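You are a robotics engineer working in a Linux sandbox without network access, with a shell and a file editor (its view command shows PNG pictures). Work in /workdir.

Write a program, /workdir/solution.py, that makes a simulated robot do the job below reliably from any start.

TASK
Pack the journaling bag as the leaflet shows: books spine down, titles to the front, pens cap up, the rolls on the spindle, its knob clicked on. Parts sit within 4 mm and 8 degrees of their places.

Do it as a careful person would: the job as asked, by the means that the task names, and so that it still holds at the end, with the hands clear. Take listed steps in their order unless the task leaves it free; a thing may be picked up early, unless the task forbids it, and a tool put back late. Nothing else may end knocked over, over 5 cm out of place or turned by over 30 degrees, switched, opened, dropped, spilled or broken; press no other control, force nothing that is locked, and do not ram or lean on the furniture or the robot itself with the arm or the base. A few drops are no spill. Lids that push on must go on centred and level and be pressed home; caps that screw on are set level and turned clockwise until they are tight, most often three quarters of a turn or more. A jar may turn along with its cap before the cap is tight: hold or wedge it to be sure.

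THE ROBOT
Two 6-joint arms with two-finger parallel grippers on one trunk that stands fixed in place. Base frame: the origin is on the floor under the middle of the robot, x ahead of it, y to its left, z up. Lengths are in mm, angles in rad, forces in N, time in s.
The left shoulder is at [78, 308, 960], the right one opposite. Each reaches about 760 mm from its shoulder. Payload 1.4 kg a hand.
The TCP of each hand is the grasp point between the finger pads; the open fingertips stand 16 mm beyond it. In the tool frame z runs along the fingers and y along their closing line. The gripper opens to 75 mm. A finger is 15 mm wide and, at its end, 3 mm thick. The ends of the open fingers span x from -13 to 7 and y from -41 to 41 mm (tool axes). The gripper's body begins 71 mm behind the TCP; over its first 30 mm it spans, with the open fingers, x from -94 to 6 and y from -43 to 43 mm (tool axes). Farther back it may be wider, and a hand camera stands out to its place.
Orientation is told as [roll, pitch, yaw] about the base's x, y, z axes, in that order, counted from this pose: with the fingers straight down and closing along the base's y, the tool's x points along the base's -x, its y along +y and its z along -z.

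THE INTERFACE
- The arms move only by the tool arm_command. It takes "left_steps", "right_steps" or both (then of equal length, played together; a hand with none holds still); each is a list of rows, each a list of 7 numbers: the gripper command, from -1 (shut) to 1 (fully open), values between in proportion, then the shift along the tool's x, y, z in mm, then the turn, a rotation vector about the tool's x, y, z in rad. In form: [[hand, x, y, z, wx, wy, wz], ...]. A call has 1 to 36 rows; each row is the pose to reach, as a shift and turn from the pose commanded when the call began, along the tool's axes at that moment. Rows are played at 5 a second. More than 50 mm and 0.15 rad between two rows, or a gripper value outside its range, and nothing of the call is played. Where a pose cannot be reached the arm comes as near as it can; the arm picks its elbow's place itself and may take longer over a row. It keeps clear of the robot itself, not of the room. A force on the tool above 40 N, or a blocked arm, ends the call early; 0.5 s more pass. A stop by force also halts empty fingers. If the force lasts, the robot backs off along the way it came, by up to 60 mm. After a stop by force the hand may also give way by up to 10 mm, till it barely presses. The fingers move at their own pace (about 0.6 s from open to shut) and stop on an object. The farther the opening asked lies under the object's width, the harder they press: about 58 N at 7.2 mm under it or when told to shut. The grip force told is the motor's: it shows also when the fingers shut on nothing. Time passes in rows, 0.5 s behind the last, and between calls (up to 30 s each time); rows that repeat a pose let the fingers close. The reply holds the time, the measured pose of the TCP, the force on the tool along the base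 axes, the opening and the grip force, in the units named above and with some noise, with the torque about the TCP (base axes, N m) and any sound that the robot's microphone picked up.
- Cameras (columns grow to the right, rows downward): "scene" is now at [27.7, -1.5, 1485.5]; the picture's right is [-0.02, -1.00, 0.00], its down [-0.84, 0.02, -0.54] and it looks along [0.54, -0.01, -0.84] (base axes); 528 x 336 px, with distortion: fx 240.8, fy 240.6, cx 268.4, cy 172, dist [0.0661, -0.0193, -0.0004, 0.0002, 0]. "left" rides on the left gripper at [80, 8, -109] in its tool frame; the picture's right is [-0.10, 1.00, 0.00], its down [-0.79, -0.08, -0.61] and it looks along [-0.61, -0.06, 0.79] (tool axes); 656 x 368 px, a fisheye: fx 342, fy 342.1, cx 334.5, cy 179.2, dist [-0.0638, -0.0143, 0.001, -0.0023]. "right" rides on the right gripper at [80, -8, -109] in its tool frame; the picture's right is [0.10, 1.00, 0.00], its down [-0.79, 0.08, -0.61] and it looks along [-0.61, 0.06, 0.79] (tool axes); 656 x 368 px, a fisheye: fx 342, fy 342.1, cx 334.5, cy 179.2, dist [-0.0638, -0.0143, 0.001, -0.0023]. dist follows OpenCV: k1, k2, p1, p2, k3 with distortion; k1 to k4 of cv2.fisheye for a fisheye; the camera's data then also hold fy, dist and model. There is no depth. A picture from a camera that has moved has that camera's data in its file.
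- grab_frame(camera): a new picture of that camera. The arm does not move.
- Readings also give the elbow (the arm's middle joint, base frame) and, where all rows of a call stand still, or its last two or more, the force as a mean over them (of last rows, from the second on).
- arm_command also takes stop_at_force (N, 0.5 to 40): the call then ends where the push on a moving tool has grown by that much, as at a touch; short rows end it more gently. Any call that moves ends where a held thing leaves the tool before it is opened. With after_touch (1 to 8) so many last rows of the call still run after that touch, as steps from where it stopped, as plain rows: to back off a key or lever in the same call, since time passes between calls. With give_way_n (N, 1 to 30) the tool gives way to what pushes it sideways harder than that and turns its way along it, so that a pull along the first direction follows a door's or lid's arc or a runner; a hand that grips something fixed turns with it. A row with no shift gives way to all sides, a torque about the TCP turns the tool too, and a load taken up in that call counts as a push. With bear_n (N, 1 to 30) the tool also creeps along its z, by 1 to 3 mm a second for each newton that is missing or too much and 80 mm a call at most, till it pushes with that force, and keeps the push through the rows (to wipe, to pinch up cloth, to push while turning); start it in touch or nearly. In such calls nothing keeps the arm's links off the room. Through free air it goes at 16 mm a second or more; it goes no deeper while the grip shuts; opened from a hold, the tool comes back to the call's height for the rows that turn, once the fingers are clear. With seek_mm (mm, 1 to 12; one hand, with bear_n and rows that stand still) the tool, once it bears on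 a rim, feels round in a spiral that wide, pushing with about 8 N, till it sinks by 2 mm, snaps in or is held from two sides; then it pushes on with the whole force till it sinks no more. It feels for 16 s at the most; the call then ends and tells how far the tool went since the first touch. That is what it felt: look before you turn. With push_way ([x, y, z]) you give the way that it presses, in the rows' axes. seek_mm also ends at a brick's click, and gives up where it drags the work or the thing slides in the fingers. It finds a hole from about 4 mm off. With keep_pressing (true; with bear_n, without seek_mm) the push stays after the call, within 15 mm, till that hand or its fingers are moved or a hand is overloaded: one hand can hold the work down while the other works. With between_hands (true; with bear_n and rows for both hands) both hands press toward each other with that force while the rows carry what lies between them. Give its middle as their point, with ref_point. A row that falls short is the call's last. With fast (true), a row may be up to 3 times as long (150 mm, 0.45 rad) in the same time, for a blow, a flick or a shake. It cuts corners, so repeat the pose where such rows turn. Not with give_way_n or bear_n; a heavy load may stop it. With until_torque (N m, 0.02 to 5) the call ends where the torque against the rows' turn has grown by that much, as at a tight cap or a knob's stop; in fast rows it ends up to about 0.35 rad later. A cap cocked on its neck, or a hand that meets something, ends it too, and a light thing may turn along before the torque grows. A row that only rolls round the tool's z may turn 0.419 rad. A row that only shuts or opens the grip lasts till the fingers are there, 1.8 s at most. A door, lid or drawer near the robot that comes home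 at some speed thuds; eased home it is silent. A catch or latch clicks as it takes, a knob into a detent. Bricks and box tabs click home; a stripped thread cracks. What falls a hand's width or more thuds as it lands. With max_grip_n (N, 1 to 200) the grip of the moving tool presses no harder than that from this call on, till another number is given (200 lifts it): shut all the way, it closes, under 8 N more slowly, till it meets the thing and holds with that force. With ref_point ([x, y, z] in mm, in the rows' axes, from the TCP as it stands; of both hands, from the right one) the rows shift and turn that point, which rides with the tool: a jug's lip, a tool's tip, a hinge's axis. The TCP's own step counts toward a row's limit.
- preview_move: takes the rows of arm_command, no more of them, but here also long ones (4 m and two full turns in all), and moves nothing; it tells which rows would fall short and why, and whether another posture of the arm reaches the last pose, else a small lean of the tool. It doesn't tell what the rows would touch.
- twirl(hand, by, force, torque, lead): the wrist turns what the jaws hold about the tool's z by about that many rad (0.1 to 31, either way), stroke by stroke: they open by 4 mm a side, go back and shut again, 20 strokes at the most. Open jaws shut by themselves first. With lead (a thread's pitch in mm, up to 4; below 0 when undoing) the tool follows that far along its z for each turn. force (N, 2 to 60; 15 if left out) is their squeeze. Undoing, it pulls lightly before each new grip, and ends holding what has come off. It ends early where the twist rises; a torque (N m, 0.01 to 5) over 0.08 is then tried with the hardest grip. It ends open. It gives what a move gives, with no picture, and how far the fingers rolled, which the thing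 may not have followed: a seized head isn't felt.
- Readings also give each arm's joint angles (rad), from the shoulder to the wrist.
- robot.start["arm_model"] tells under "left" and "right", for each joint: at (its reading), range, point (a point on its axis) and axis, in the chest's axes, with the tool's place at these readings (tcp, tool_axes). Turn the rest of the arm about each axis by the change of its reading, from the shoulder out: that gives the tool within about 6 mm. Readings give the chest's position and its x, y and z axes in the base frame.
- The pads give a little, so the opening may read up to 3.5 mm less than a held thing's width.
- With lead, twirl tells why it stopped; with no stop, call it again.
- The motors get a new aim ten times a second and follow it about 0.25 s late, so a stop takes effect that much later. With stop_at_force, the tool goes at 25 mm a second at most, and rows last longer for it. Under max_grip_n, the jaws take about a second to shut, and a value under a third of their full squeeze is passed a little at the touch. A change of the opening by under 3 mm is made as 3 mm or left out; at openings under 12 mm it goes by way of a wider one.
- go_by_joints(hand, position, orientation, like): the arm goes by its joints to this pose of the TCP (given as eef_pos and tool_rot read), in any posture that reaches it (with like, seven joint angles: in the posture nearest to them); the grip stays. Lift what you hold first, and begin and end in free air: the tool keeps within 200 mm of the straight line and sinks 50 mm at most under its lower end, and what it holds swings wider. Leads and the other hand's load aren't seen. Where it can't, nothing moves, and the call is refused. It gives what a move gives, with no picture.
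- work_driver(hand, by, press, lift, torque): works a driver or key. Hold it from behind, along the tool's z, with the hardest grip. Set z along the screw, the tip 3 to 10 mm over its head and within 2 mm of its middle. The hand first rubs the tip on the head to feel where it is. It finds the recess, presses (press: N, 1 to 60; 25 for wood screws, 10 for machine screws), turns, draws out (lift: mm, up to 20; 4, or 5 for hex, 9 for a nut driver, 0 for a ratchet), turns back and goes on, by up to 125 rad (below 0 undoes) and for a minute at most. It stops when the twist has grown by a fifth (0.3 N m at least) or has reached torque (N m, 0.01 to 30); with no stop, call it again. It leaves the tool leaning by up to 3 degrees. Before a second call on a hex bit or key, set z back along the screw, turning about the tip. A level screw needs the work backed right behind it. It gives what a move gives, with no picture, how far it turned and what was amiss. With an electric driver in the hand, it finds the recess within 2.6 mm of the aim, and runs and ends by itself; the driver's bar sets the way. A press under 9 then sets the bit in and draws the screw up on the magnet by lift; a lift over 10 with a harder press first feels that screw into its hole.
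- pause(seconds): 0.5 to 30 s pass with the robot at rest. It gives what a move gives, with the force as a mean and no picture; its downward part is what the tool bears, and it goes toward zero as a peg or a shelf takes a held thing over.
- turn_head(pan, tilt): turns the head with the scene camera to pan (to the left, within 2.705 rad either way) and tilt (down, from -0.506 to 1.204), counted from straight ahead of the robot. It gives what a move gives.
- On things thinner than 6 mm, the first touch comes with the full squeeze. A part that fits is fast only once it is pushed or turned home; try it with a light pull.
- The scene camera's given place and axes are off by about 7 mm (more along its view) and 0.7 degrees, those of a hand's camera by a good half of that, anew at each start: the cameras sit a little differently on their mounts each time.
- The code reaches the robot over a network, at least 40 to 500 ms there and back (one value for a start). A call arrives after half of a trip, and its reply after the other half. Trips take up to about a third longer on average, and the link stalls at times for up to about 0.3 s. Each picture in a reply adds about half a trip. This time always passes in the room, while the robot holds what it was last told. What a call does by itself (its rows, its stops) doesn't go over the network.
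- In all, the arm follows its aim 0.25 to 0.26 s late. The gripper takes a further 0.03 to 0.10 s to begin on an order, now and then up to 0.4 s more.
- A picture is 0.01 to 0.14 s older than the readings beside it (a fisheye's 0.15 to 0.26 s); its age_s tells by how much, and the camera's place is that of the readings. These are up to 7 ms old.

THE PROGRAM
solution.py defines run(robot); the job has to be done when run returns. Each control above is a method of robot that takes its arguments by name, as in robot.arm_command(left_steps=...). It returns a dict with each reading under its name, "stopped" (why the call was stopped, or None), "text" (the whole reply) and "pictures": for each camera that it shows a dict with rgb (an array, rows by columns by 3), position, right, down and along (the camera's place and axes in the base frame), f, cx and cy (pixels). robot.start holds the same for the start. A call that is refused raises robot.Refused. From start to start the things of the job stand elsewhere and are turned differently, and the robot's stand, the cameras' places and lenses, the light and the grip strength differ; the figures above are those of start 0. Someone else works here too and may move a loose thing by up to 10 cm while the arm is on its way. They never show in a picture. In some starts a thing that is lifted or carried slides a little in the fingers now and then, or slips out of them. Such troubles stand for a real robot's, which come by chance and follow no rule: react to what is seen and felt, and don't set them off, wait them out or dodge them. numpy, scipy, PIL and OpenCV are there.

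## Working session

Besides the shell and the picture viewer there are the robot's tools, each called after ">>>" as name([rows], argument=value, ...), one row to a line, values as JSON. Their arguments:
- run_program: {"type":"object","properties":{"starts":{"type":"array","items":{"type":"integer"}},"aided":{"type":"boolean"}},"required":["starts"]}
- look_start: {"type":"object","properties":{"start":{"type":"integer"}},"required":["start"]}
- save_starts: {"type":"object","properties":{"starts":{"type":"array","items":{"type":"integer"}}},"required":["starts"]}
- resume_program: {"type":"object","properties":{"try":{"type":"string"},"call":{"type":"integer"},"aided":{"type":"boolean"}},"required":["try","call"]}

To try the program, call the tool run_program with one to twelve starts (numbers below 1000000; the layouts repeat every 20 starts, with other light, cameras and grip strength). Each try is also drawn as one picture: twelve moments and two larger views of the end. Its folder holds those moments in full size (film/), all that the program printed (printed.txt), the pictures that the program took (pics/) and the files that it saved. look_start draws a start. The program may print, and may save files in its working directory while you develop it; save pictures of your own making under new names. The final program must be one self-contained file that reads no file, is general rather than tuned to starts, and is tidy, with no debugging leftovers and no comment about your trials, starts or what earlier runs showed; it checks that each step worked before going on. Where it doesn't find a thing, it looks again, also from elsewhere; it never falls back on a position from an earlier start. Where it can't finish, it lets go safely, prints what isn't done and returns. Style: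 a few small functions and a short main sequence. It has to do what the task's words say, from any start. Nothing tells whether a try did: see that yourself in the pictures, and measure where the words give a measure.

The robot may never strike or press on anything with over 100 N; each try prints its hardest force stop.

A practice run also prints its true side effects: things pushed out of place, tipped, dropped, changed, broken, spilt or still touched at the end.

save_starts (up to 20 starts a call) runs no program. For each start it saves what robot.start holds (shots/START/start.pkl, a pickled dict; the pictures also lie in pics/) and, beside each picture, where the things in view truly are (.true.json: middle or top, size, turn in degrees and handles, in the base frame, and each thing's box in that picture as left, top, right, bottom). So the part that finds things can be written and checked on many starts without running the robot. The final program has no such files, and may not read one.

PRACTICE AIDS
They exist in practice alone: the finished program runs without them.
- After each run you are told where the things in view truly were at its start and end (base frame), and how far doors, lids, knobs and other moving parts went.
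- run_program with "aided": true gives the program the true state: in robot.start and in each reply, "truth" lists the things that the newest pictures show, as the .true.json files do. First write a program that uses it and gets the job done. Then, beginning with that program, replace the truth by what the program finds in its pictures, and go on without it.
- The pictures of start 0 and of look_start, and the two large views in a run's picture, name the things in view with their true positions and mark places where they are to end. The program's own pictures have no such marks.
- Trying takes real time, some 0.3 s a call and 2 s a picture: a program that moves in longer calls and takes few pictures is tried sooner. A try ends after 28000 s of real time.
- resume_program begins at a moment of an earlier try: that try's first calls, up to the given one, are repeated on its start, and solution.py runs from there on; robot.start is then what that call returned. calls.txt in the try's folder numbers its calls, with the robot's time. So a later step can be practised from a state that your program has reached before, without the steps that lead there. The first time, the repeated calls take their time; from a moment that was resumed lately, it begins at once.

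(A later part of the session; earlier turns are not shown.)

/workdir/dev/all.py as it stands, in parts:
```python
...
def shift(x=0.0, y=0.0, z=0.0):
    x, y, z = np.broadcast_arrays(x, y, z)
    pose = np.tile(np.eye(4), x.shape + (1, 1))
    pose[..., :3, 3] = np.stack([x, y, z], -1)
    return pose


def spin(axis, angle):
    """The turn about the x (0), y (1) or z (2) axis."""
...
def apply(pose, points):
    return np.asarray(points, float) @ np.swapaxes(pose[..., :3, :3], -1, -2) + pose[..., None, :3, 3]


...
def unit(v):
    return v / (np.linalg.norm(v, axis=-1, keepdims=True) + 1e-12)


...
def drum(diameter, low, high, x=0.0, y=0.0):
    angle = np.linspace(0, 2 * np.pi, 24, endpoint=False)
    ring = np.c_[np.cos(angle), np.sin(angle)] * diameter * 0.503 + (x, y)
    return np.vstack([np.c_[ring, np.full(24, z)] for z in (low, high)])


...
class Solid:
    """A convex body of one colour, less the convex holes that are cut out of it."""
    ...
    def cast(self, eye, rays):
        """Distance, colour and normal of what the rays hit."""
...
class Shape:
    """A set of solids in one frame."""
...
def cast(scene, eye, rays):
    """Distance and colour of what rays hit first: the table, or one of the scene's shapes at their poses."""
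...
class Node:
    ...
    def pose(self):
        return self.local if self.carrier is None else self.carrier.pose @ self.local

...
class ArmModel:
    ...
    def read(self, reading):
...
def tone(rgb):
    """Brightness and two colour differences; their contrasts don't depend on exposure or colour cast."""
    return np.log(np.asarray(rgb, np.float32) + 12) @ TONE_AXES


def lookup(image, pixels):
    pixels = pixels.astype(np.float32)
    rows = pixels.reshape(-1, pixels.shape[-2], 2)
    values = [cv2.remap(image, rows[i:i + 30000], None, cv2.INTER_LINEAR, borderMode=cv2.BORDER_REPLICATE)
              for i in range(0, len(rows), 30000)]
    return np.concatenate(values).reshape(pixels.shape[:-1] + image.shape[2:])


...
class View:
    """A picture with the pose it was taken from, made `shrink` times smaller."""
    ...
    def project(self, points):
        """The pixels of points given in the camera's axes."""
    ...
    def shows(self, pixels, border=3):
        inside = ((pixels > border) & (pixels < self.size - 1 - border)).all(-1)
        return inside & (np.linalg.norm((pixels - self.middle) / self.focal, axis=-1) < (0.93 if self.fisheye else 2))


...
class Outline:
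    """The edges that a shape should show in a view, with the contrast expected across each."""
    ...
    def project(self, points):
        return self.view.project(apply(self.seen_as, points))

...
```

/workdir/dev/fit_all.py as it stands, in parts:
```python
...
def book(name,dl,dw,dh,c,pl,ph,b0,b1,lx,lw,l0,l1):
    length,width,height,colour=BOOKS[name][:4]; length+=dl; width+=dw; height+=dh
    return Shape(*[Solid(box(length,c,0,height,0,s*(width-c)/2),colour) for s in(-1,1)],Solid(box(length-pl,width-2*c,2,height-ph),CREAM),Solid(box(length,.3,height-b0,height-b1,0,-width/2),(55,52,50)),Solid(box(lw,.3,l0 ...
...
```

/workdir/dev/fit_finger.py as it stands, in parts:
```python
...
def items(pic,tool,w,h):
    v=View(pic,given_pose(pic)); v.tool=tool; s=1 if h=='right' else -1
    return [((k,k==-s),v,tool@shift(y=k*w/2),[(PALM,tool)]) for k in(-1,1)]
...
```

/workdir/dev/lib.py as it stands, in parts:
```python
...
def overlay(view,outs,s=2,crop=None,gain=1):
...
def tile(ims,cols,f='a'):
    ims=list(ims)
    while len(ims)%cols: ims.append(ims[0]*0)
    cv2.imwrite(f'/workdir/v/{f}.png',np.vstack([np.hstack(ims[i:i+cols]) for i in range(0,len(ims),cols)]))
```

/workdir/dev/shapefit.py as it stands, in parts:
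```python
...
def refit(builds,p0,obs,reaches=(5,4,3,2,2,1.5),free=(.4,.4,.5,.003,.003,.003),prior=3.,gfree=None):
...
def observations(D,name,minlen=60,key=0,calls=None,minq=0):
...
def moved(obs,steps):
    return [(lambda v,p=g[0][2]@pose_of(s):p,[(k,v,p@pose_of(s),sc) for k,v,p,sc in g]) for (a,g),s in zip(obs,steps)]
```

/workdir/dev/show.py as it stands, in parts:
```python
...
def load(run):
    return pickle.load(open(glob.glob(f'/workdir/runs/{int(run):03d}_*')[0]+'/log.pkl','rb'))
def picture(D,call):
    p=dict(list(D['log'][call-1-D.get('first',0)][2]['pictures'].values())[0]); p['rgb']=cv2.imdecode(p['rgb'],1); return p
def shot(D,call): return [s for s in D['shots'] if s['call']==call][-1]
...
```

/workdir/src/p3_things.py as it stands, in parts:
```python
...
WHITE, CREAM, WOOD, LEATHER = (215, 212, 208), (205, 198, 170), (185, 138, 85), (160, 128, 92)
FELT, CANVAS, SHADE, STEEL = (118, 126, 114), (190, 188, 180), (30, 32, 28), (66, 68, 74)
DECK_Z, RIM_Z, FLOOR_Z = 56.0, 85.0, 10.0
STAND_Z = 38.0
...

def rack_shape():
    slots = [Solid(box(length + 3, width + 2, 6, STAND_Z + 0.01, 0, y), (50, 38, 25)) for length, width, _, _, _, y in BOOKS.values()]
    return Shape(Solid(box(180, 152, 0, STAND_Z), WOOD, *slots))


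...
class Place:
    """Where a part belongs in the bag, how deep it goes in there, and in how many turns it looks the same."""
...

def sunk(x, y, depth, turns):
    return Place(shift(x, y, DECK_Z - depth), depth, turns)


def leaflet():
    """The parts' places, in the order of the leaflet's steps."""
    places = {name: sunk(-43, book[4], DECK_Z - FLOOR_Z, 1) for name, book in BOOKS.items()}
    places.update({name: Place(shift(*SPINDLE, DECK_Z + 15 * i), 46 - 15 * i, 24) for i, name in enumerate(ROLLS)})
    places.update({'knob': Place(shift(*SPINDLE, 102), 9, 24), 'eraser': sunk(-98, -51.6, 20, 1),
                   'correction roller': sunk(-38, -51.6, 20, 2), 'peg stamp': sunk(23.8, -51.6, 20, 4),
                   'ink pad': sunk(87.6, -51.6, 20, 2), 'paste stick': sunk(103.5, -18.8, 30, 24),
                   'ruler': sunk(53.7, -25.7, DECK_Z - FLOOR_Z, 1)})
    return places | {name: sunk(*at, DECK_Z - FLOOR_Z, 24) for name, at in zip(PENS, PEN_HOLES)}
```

```bash
cd /workdir/dev; export OMP_NUM_THREADS=1 OPENBLAS_NUM_THREADS=1; cat > t5.py <<'E'
from shapefit import *
D=load(10); obs=moved(observations(D,'bag',1000),pickle.load(open('/tmp/bagsteps.pkl','rb')))
obs=[o for o in obs if o[1][0][1].call in (7,9,11,13,16,18,20,22,33,36,44,52,63,66,74,77,94,103,106,140,143,170,173)]
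def bx(x0,x1,y0,y1,z0,z1): return box(x1-x0,y1-y0,z0,z1,(x0+x1)/2,(y0+y1)/2)
def build(x0,x1,y0,y1,t,rz,rd,ro,z0,sx,sy,sd,sz,pz,pd):
    holes = [box(length + 3, width + 2, FLOOR_Z, DECK_Z + 0.01, -43, y) for length, width, _, _, y, _ in BOOKS.values()]
    holes += [drum(13.8, FLOOR_Z, DECK_Z + 0.01, *at) for at in PEN_HOLES]
    holes += [drum(21.6, FLOOR_Z, DECK_Z + 0.01, 103.5, -18.8)]
    holes += [box(length, width, FLOOR_Z, DECK_Z + 0.01, x, y) for length, width, x, y in (
        (27.7, 5.4, 53.7, -25.7), (24, 14, -98, -51.6), (32, 18, -38, -51.6), (20, 20, 23.8, -51.6), (38, 19, 87.6, -51.6))]
    rim = [apply(shift(x, y, rz) @ spin(axis, np.pi / 2), drum(rd, -half, half))
           for x, y, axis, half in (((x0+x1)/2, y0-ro, 1, 128), ((x0+x1)/2, y1+ro, 1, 128), (x0-ro, (y0+y1)/2, 0, 69), (x1+ro, (y0+y1)/2, 0, 69))]
    return Shape(Solid(bx(x0-t,x1+t,y0-t,y1+t,z0,rz), CANVAS, Solid(bx(x0,x1,y0,y1,3+z0,rz+.01), CANVAS)),
                 Solid(bx(x0,x1,y0,y1,3+z0,DECK_Z), FELT, *[Solid(hole, SHADE) for hole in holes]),
                 *[Solid(rod, LEATHER) for rod in rim],
                 Solid(drum(sd, DECK_Z, sz, sx,sy), (215, 170, 115)),
                 Solid(drum(pd, sz, pz, sx,sy), (215, 170, 115)))
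p=dict(x0=-128.5,x1=128.5,y0=-69,y1=70,t=3,rz=84,rd=4.5,ro=1,z0=0,sx=85.2,sy=33.3,sd=26.6,sz=101,pz=111,pd=7.5)
p,steps=refit({0:build},p,obs,reaches=(4,3,3,2,2,1.5),free=(.2,.2,.3,.002,.002,.002))
print(np.abs(steps).mean(0)*(1,1,1,1e3,1e3,1e3))
obs=moved(obs,steps); ims=[]; sh=build(**p)
for a,[(key,v,q,sc)] in obs:
    if v.call in (7,9,18,106):
        o=Outline(v,sh,q,sc,700); c=o.pixels.mean(0); c[1]=max(c[1],110); ims.append(overlay(v,[o],3,gain=1.3)[1104-750:,450:1400])
tile(ims,2)
E
time python t5.py
```

```text
 q 0.47 n 23  x0=-128.7, x1=131.2, y0=-68.5, y1=71.8, t=2.5, rz=84.5, rd=5.3, ro=1.9, z0=1.1, sx=86.6, sy=34.0, sd=27.6, sz=99.3, pz=110.9, pd=7.7
[0.11 0.06 0.14 1.3  1.08 0.62]
real	0m5.461s
user	0m5.051s
sys	0m0.412s
```

View /workdir/v/a.png

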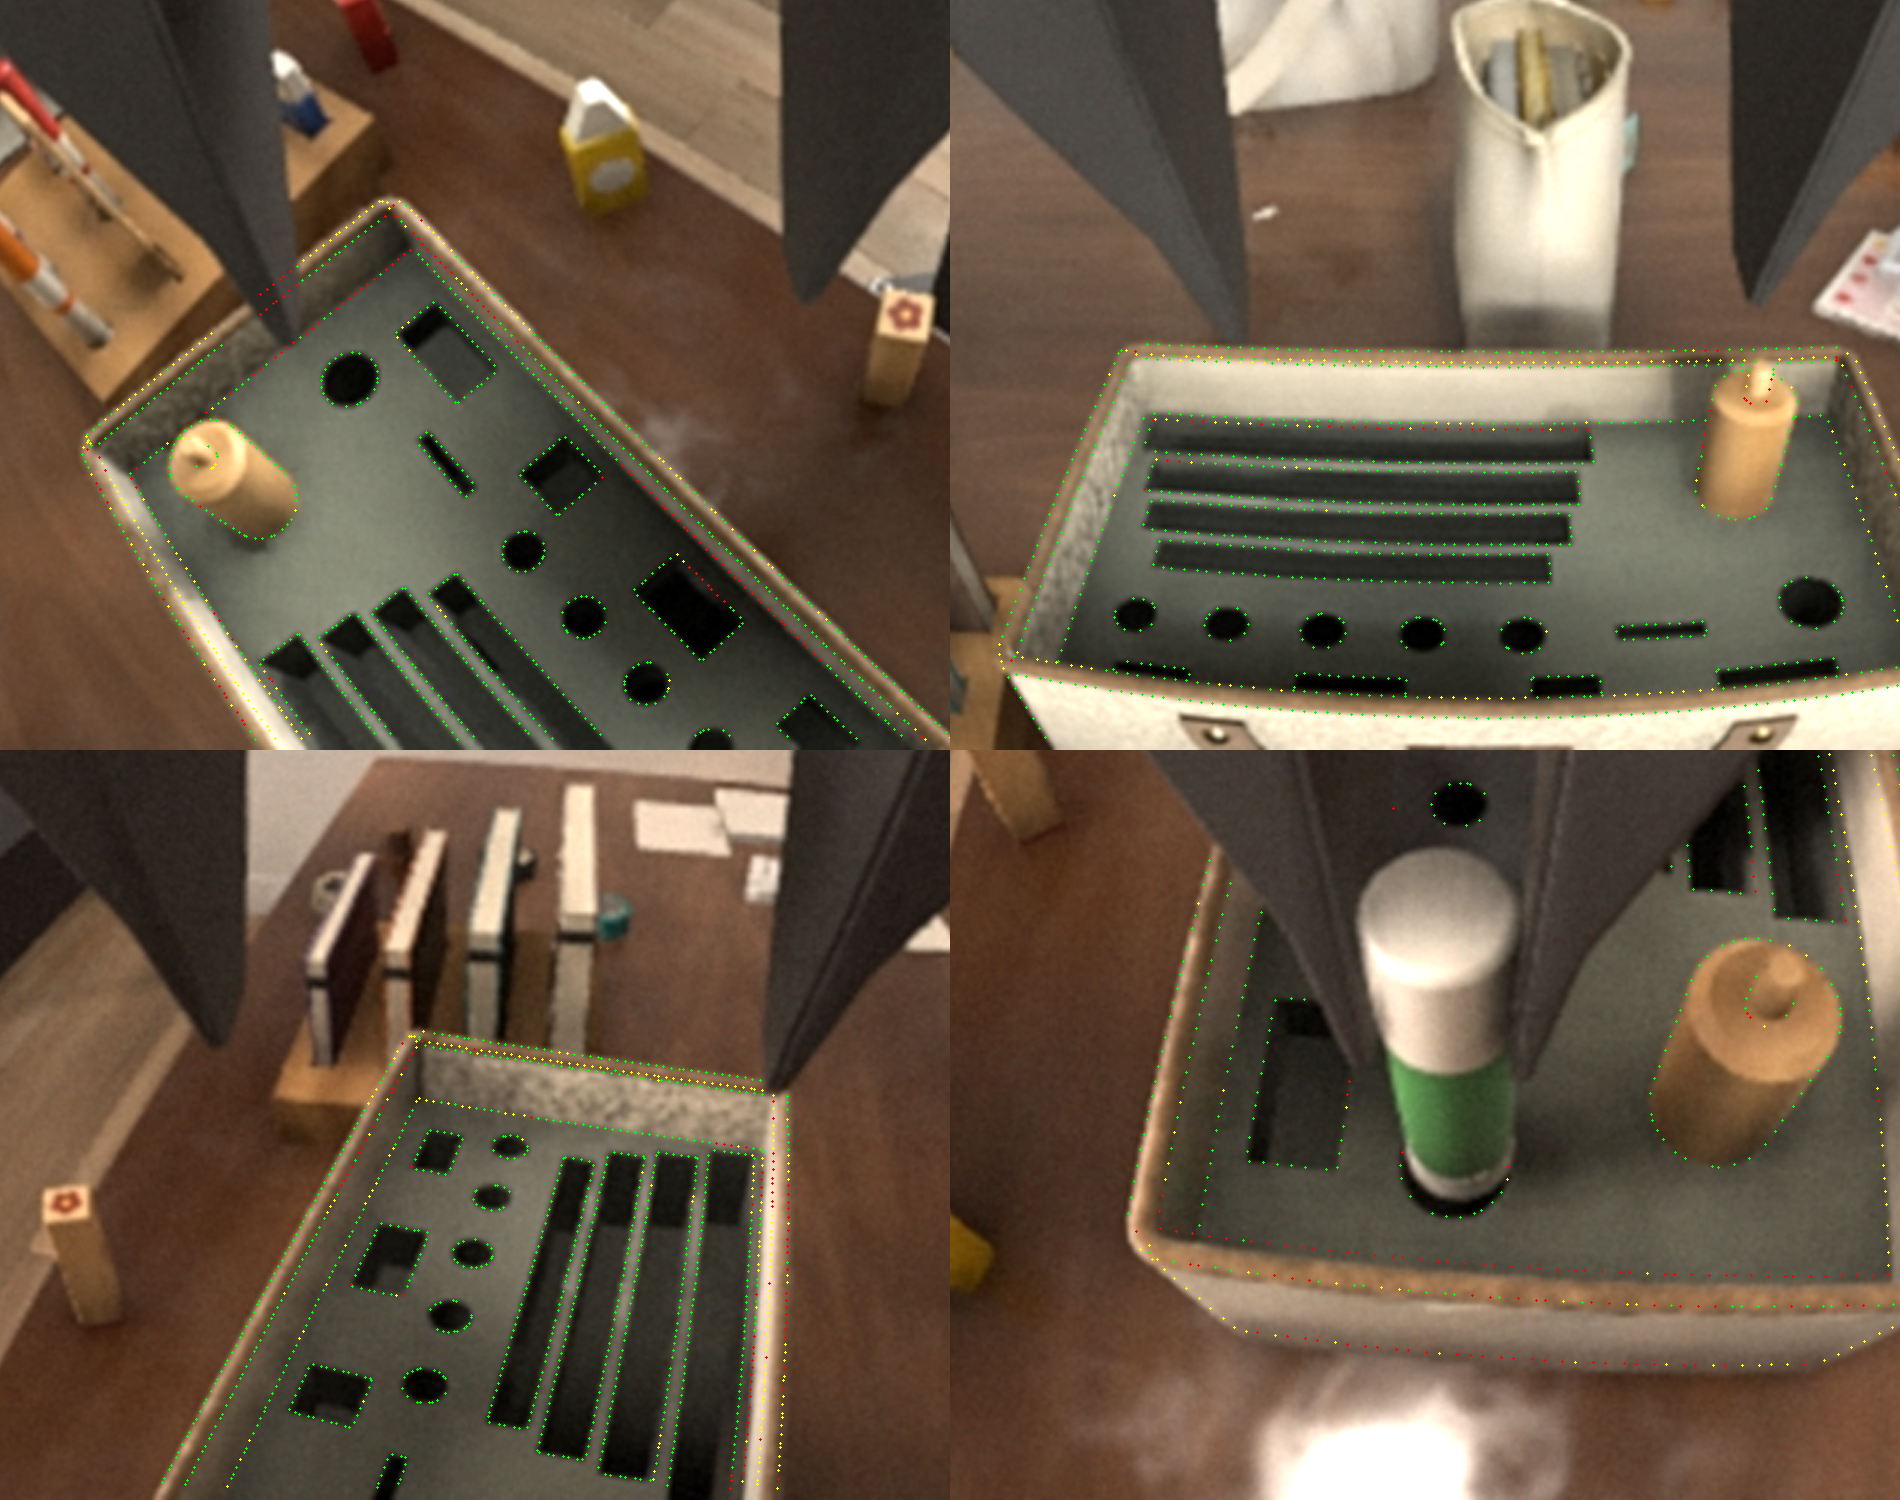

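```bash
cd /workdir/dev; export OMP_NUM_THREADS=1 OPENBLAS_NUM_THREADS=1; cat > t6.py <<'E'
from shapefit import *
D=load(10); obs=moved(observations(D,'bag',1000),pickle.load(open('/tmp/bagsteps.pkl','rb')))
obs=[o for o in obs if o[1][0][1].call in (7,9,11,13,16,18,20,22,33,36,41,44,52,60,63,74,77,91,94,103,106,110,127,140,143,158,170,173)]
ims=[]; K=10
for axis,sg,c,half in((0,-1,131,50),(0,1,131,50),(1,-1,71,100),(1,1,71,100)):
    us=np.arange(c-16,c+16,1/K); zs=np.arange(95,45,-1/K); U,Z=np.meshgrid(us,zs); acc=np.zeros(U.shape); n=0
    for a,[(key,v,p,sc)] in obs:
        T=inverse(v.pose)@p; eye=inverse(T)[:3,3]; ts=np.linspace(-half,half,21)
        def P(u,z,t):
            u,z,t=np.broadcast_arrays(u,z,t); return np.stack([sg*u,t,z] if axis==0 else [t,sg*u,z],-1)
        mid=P(c,70,ts); rays=apply(p,mid)-v.pose[:3,3]; d,_=cast(sc,v.pose[:3,3],unit(rays)); ok=(d>np.linalg.norm(rays,axis=1))
        for z in (55,90): ok&=v.shows(v.project(apply(T,P(c,z,ts))))
        ts=ts[ok]
        if len(ts)<6: continue
        e=np.array([sg*eye[axis],eye[2]]); ang=np.arctan2(U-e[0],e[1]-Z); A=np.linspace(ang.min(),ang.max(),400); R=np.hypot(c-e[0],e[1]-70)
        pts=P((e[0]+R*np.sin(A))[:,None],(e[1]-R*np.cos(A))[:,None],ts[None]); rgb=lookup(v.rgb,v.project(apply(T,pts.reshape(-1,3))).reshape(400,-1,2)).mean(1)
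        g=np.linalg.norm(np.gradient(cv2.GaussianBlur(tone(rgb)[:,None],(0,0),3)[:,0],axis=0),axis=1)/(A[1]-A[0])/R
        pk=np.flatnonzero((g[1:-1]>g[:-2])&(g[1:-1]>g[2:])&(g[1:-1]>.08))+1
        for k in pk: acc+=np.exp(-((ang-A[k])*R/.12)**2)
    im=cv2.cvtColor(np.clip(acc*70,0,255).astype(np.uint8),cv2.COLOR_GRAY2BGR)
    for u in range(c-15,c+16,5): cv2.line(im,(int((u-us[0])*K),0),(int((u-us[0])*K),8),(0,255,255)); cv2.putText(im,str(u),(int((u-us[0])*K)-10,20),0,.35,(0,255,255))
    for z in range(50,95,5): cv2.line(im,(0,(95-z)*K),(8,(95-z)*K),(0,255,255)); cv2.putText(im,str(z),(10,(95-z)*K+4),0,.35,(0,255,255))
    ims.append(cv2.resize(im,None,fx=1.5,fy=1.5))
tile(ims,4)
E
time python t6.py
```

```text
real	0m1.689s
user	0m1.288s
sys	0m0.395s
```

View /workdir/v/a.png

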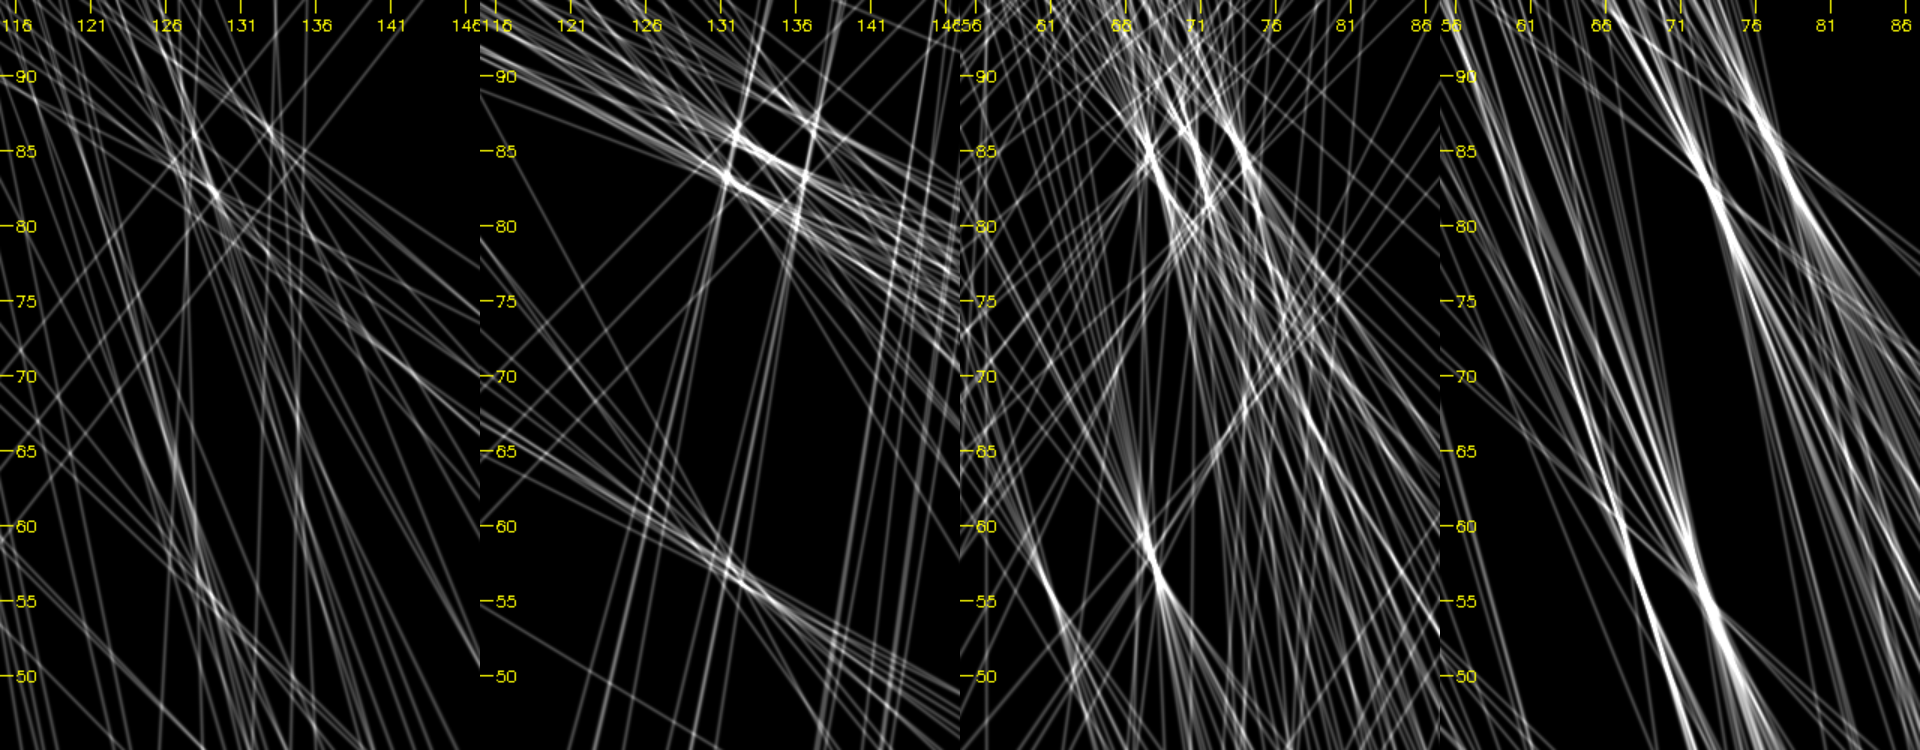

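```bash
cd /workdir/dev; export OMP_NUM_THREADS=1 OPENBLAS_NUM_THREADS=1; cat > t5.py <<'E'
from shapefit import *
D=load(10); obs=moved(observations(D,'bag',1000),pickle.load(open('/tmp/bagsteps.pkl','rb')))
obs=[o for o in obs if o[1][0][1].call in (7,9,11,13,16,18,20,22,33,36,44,52,63,66,74,77,94,103,106,140,143,170,173)]
obs=moved(obs,[np.array([1.9,2.2,0,0,0,0])]*len(obs))
def build(**p):
    g=lambda k:p[k]
    holes = [box(b[0] + p['bl'], b[1] + p['bw'], 15, DECK_Z + 0.01, p['bx'], p[f'by{i}']) for i,b in enumerate(BOOKS.values())]
    holes += [drum(p['pend'], 10, DECK_Z + 0.01, p['px']+30*i,p['py']) for i in range(5)]
    holes += [drum(p['gd'], 20, DECK_Z + 0.01, p['gx'], p['gy'])]
    holes += [box(p[k+'l'], p[k+'w'], 33, DECK_Z + 0.01, p[k+'x'], p[k+'y']) for k in 'RECSI']
    rim = [apply(shift(x, y, p['rz']) @ spin(axis, np.pi / 2), drum(p['rd'], -half, half))
           for x, y, axis, half in ((0, -72.5, 1, 132), (0, 72.5, 1, 132), (-132.5, 0, 0, 72), (132.5, 0, 0, 72))]
    return Shape(Solid(box(p['ol'],p['ow'],p['z0'],p['rz']), CANVAS, Solid(box(p['il'],p['iw'],8,p['rz']+.01), CANVAS)),
                 Solid(box(p['il'],p['iw'],8,DECK_Z), FELT, *[Solid(hole, SHADE) for hole in holes]),
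                 *[Solid(rod, LEATHER) for rod in rim],
                 Solid(drum(p['sd'], DECK_Z, p['sz'], p['sx'],p['sy']), (215, 170, 115)),
                 Solid(drum(p['pd'], p['sz'], p['pz'], p['sx'],p['sy']), (215, 170, 115)))
p=dict(il=261,iw=141,ol=268,ow=148,rz=84.5,rd=5,z0=0,sx=85,sy=32,sd=27.6,sz=100,pz=111,pd=7.5,bl=3,bw=2,bx=-45,by0=-.8,by1=16.6,by2=35.9,by3=57.2,pend=13.8,px=-110,py=-28,gd=21.6,gx=101.6,gy=-21)
for k,v in zip('RECSI',((27.7,5.4,52,-28),(24,14,-100,-54),(32,18,-40,-54),(20,20,22,-54),(38,19,86,-54))): p.update(zip([k+c for c in 'lwxy'],v))
p,steps=refit({0:build},p,obs,reaches=(3,2,2,1.5,1.5,1.5),free=(.3,.3,.4,.003,.003,.003))
print(np.abs(steps).mean(0)*(1,1,1,1e3,1e3,1e3))
obs=moved(obs,steps); ims=[]; sh=build(**p)
pickle.dump({g[0][1].call:inverse(g[0][1].pose)@g[0][2] for a,g in obs},open('/tmp/bagposes.pkl','wb'))
for a,[(key,v,q,sc)] in obs:
    if v.call in (7,9,18,106):
        o=Outline(v,sh,q,sc,700); c=o.pixels.mean(0); c[1]=max(c[1],110); ims.append(overlay(v,[o],3,gain=1.3)[1104-750:,450:1400])
tile(ims,2)
E
time python t5.py
```

```text
 q 0.53 n 23  il=261.3, iw=141.0, ol=265.8, ow=146.5, rz=84.2, rd=5.3, z0=1.0, sx=84.8, sy=31.8, sd=27.6, sz=99.5, pz=110.8, pd=7.8, bl=2.9, bw=1.9, bx=-44.9, by0=-0.8, by1=16.7, by2=36.0, by3=57.3, pend=13.4, px=-109.9, py=-27.9, gd=21.2, gx=101.7, gy=-20.8, Rl=27.4, Rw=5.0, Rx=51.9, Ry=-27.8, El=24.1, Ew=13.7, Ex=-99.6, Ey=-53.8, Cl=31.7, Cw=17.7, Cx=-39.9, Cy=-53.8, Sl=19.5, Sw=19.6, Sx=21.9, Sy=-53.7, Il=37.7, Iw=18.6, Ix=85.7, Iy=-53.7
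[0.15 0.12 0.23 1.9  1.53 0.75]
real	0m7.661s
user	0m7.299s
sys	0m0.364s
```

View /workdir/v/a.png

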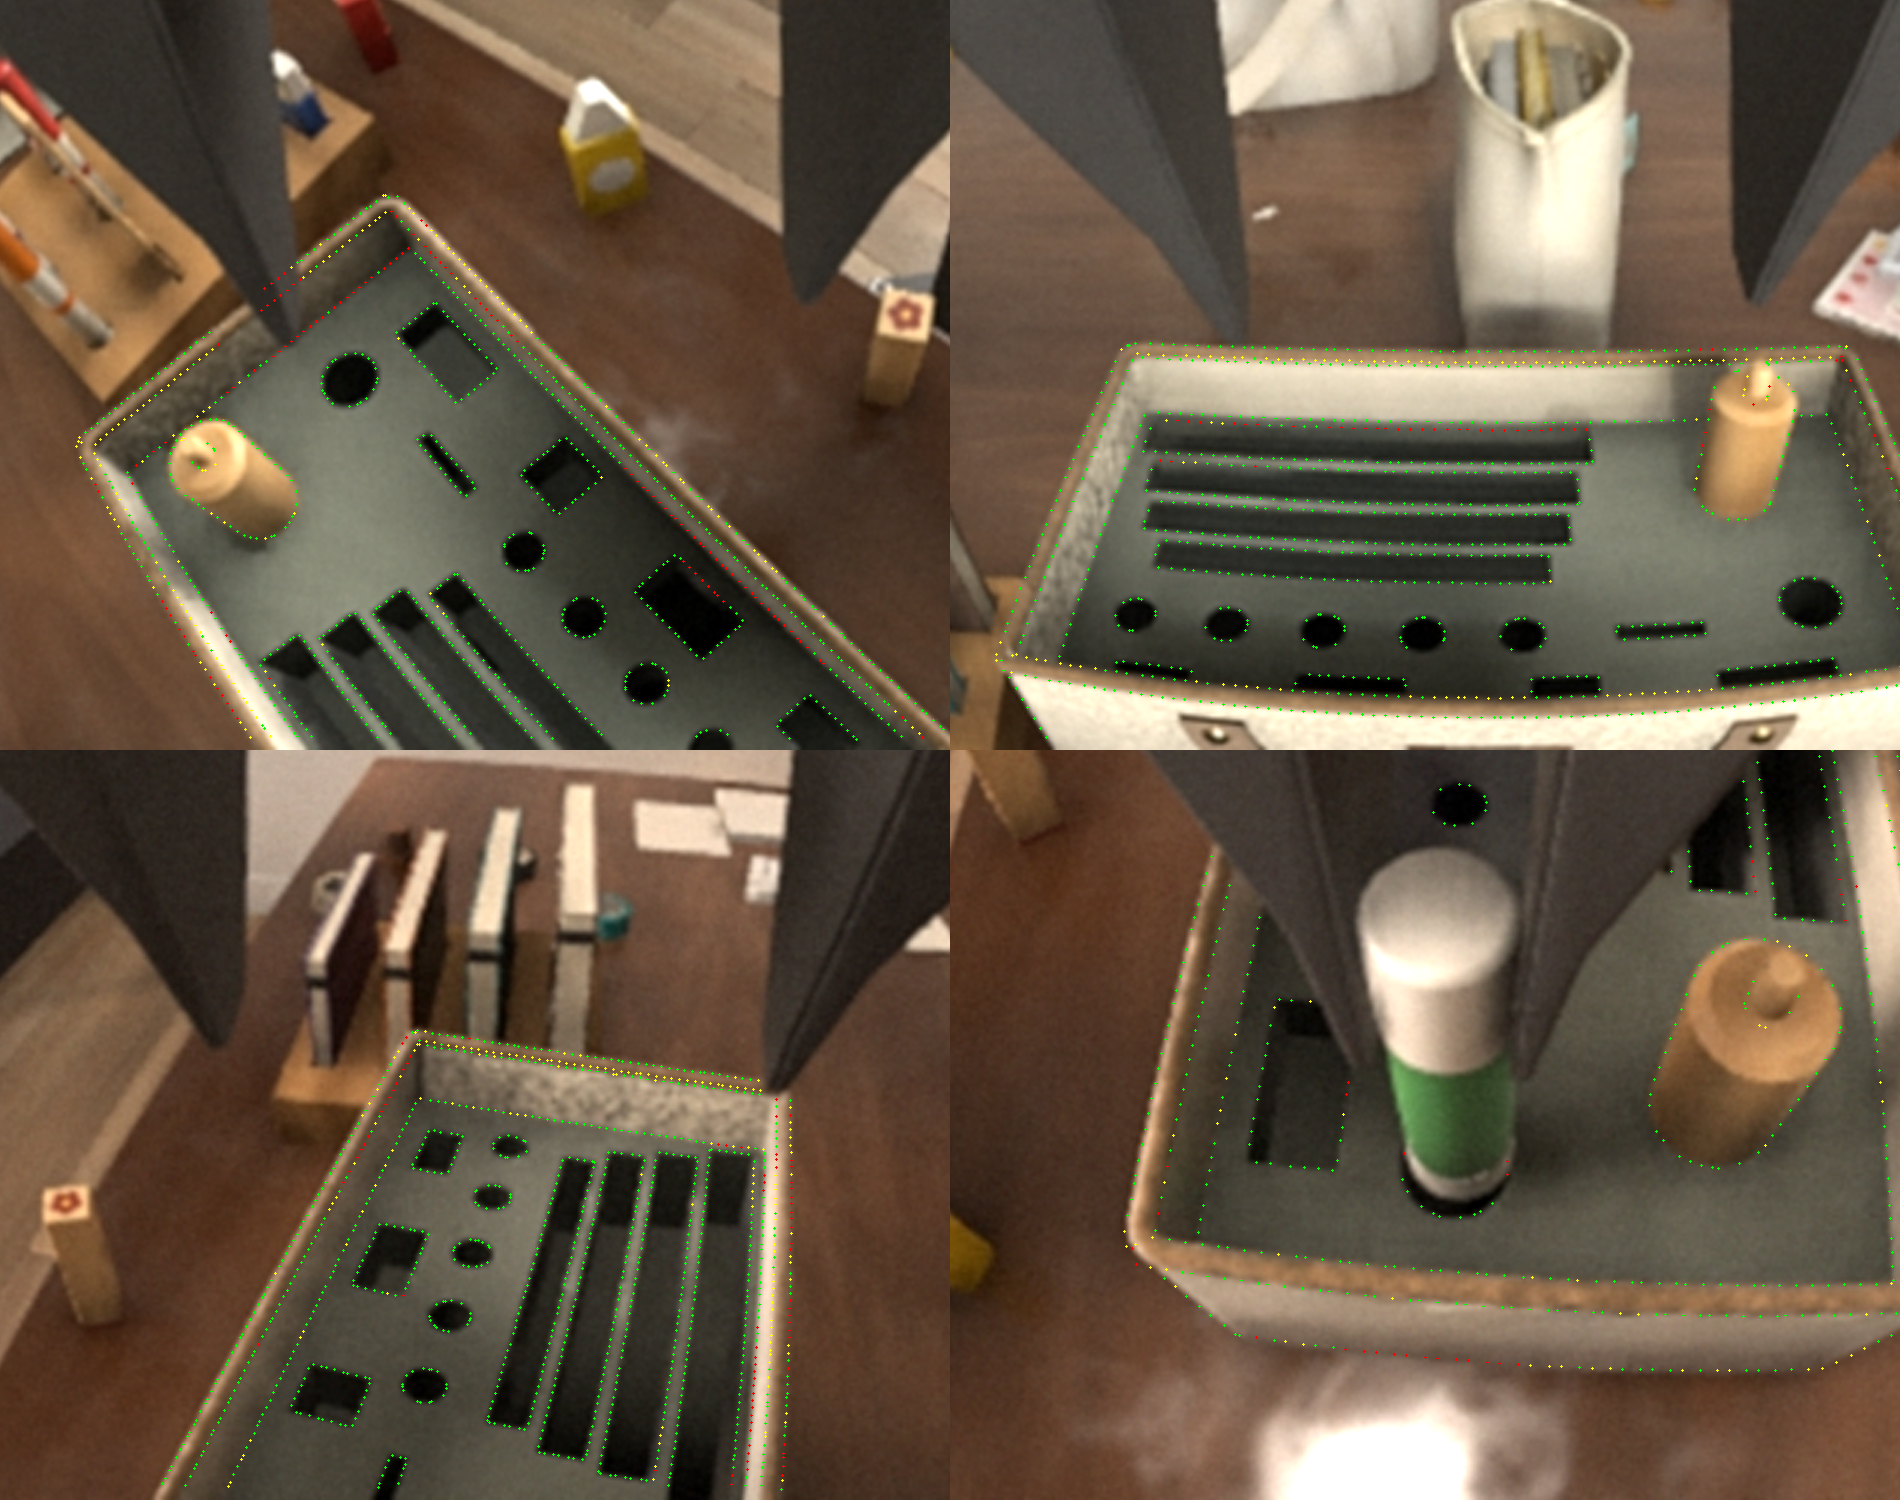

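```bash
cd /workdir; python - <<'E'
s=open('src/p3_things.py').read()
a=s.index('DECK_Z, RIM_Z'); b=s.index('def rack_shape')
s=s[:a]+'''DECK_Z, RIM_Z, STAND_Z = 55.0, 83.3, 38.0       # the tops of the bag's insert and walls, and of rack and block
SPINDLE = (85.0, 32.0)
# Cuts through a finger: z, x of its far edge, y of its inner and outer face.
FINGER = [(16, -6, 0.3, 3.3), (-9, -25, 0.3, 7.4), (-50, -64, 3.6, 24), (-63, -64, 4.6, 24)]

# name: length, thickness, height, colour, y of its slot in the bag, y of its slot in the rack
BOOKS = {'ticket album': (125, 10, 80, (140, 105, 165), -0.8, -57), 'pocket diary': (140, 12, 92, (205, 115, 65), 16.7, -19),
         'sketchbook': (148, 14, 105, (45, 120, 120), 36.0, 19), 'travel journal': (160, 16, 120, (100, 75, 65), 57.3, 57)}
ROLLS = {'teal roll': (35, 135, 130), 'cream roll': (205, 195, 155), 'black roll': (45, 43, 43)}
# name: colour, place in the block; in the bag they stand in this order from the left
PENS = {'red pen': ((185, 45, 48), (0, 23)), 'orange pen': ((200, 105, 35), (-52, 69)), 'green pen': ((65, 150, 75), (52, -23)),
        'blue pen': ((35, 75, 175), (0, 69)), 'purple pen': ((120, 65, 165), (52, 23))}
# The bag's holes. name: x, y, depth, and the diameter or the length and width
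HOLES = {**{name: (-45, book[4], 40, book[0] + 3, book[1] + 2) for name, book in BOOKS.items()},
         'eraser': (-99.8, -53.8, 22, 24, 13.8), 'correction roller': (-40, -53.8, 22, 31.8, 17.8),
         'peg stamp': (22, -53.8, 22, 19.7, 19.7), 'ink pad': (85.8, -53.8, 22, 37.8, 18.7),
         'paste stick': (101.8, -20.9, 35, 21.3), 'ruler': (52, -27.9, 45, 27.5, 5.1),
         **{name: (-110 + 30 * i, -27.9, 45, 13.5) for i, name in enumerate(PENS)}}


def bag_shape():
    holes = [Solid((drum if len(size) == 1 else box)(*size, DECK_Z - depth, DECK_Z + 0.01, x, y), SHADE)
             for x, y, depth, *size in HOLES.values()]
    rim = [apply(shift(x, y, RIM_Z) @ spin(axis, np.pi / 2), drum(5.2, -half, half))
           for x, y, axis, half in ((0, -72.5, 1, 132), (0, 72.5, 1, 132), (-132.5, 0, 0, 72), (132.5, 0, 0, 72))]
    return Shape(Solid(box(266, 146.4, 0, RIM_Z), CANVAS, Solid(box(261.2, 141, 3, RIM_Z + 0.01), CANVAS)),
                 Solid(box(261.2, 141, 3, DECK_Z), FELT, *holes), *[Solid(rod, LEATHER) for rod in rim],
                 Solid(drum(27.6, DECK_Z, 98.5, *SPINDLE), (215, 170, 115)),
                 Solid(drum(7.8, 98.5, 110, *SPINDLE), (215, 170, 115)),
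                 Solid(box(44, 0.6, 40, 66, 0, -73.5), (125, 62, 32)))


'''+s[b:]
a=s.index('def sunk')
s=s[:a]+'''def leaflet():
    """The parts' places, in the order of the leaflet's steps."""
    alike = dict.fromkeys([*PENS, 'paste stick'], 24) | {'correction roller': 2, 'ink pad': 2, 'peg stamp': 4}
    sunk = [(name, Place(shift(x, y, DECK_Z - depth), depth, alike.get(name, 1))) for name, (x, y, depth, *_) in HOLES.items()]
    stacked = [(name, Place(shift(*SPINDLE, DECK_Z + 15 * i), 45 - 15 * i, 24)) for i, name in enumerate(ROLLS)]
    return dict(sunk[:len(BOOKS)] + stacked + [('knob', Place(shift(*SPINDLE, 101), 10, 24))] + sunk[len(BOOKS):])
'''
open('src/p3_things.py','w').write(s)
E
cd dev; cat > t7.py <<'E'
from shapefit import *
D=load(10); P=pickle.load(open('/tmp/bagposes.pkl','rb')); ims=[]
def zoom(v,pt,w,S=400,T=None):
    c=v.project(apply(inverse(v.pose) if T is None else T,[pt]))[0]; im=cv2.getRectSubPix(np.asarray(v.picture['rgb'])[...,::-1].copy(),(w,w),tuple(map(float,c)))
    return cv2.resize(np.clip(im*1.3,0,255).astype(np.uint8),(S,S),interpolation=cv2.INTER_CUBIC)[::-1,::-1]
for c in (9,22,106,140):
    v=View(picture(D,c),shot(D,c)['camera']); ims.append(zoom(v,(85,32,95),70,T=P[c]))
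for c,n,z,w in ((103,'paste stick',35,130),(110,'paste stick',20,80),(130,'paste stick',20,110),(96,'paste stick',40,110),(163,'red pen',70,150),(165,'red pen',80,170),(170,'red pen',70,170),(181,'red pen',80,170)):
    s=shot(D,c); v=View(picture(D,c),s['camera']); ims.append(zoom(v,apply(s['poses'][n],[(0,0,z)])[0],w))
tile(ims,4)
E
python t7.py
```

```text
(no output)
```

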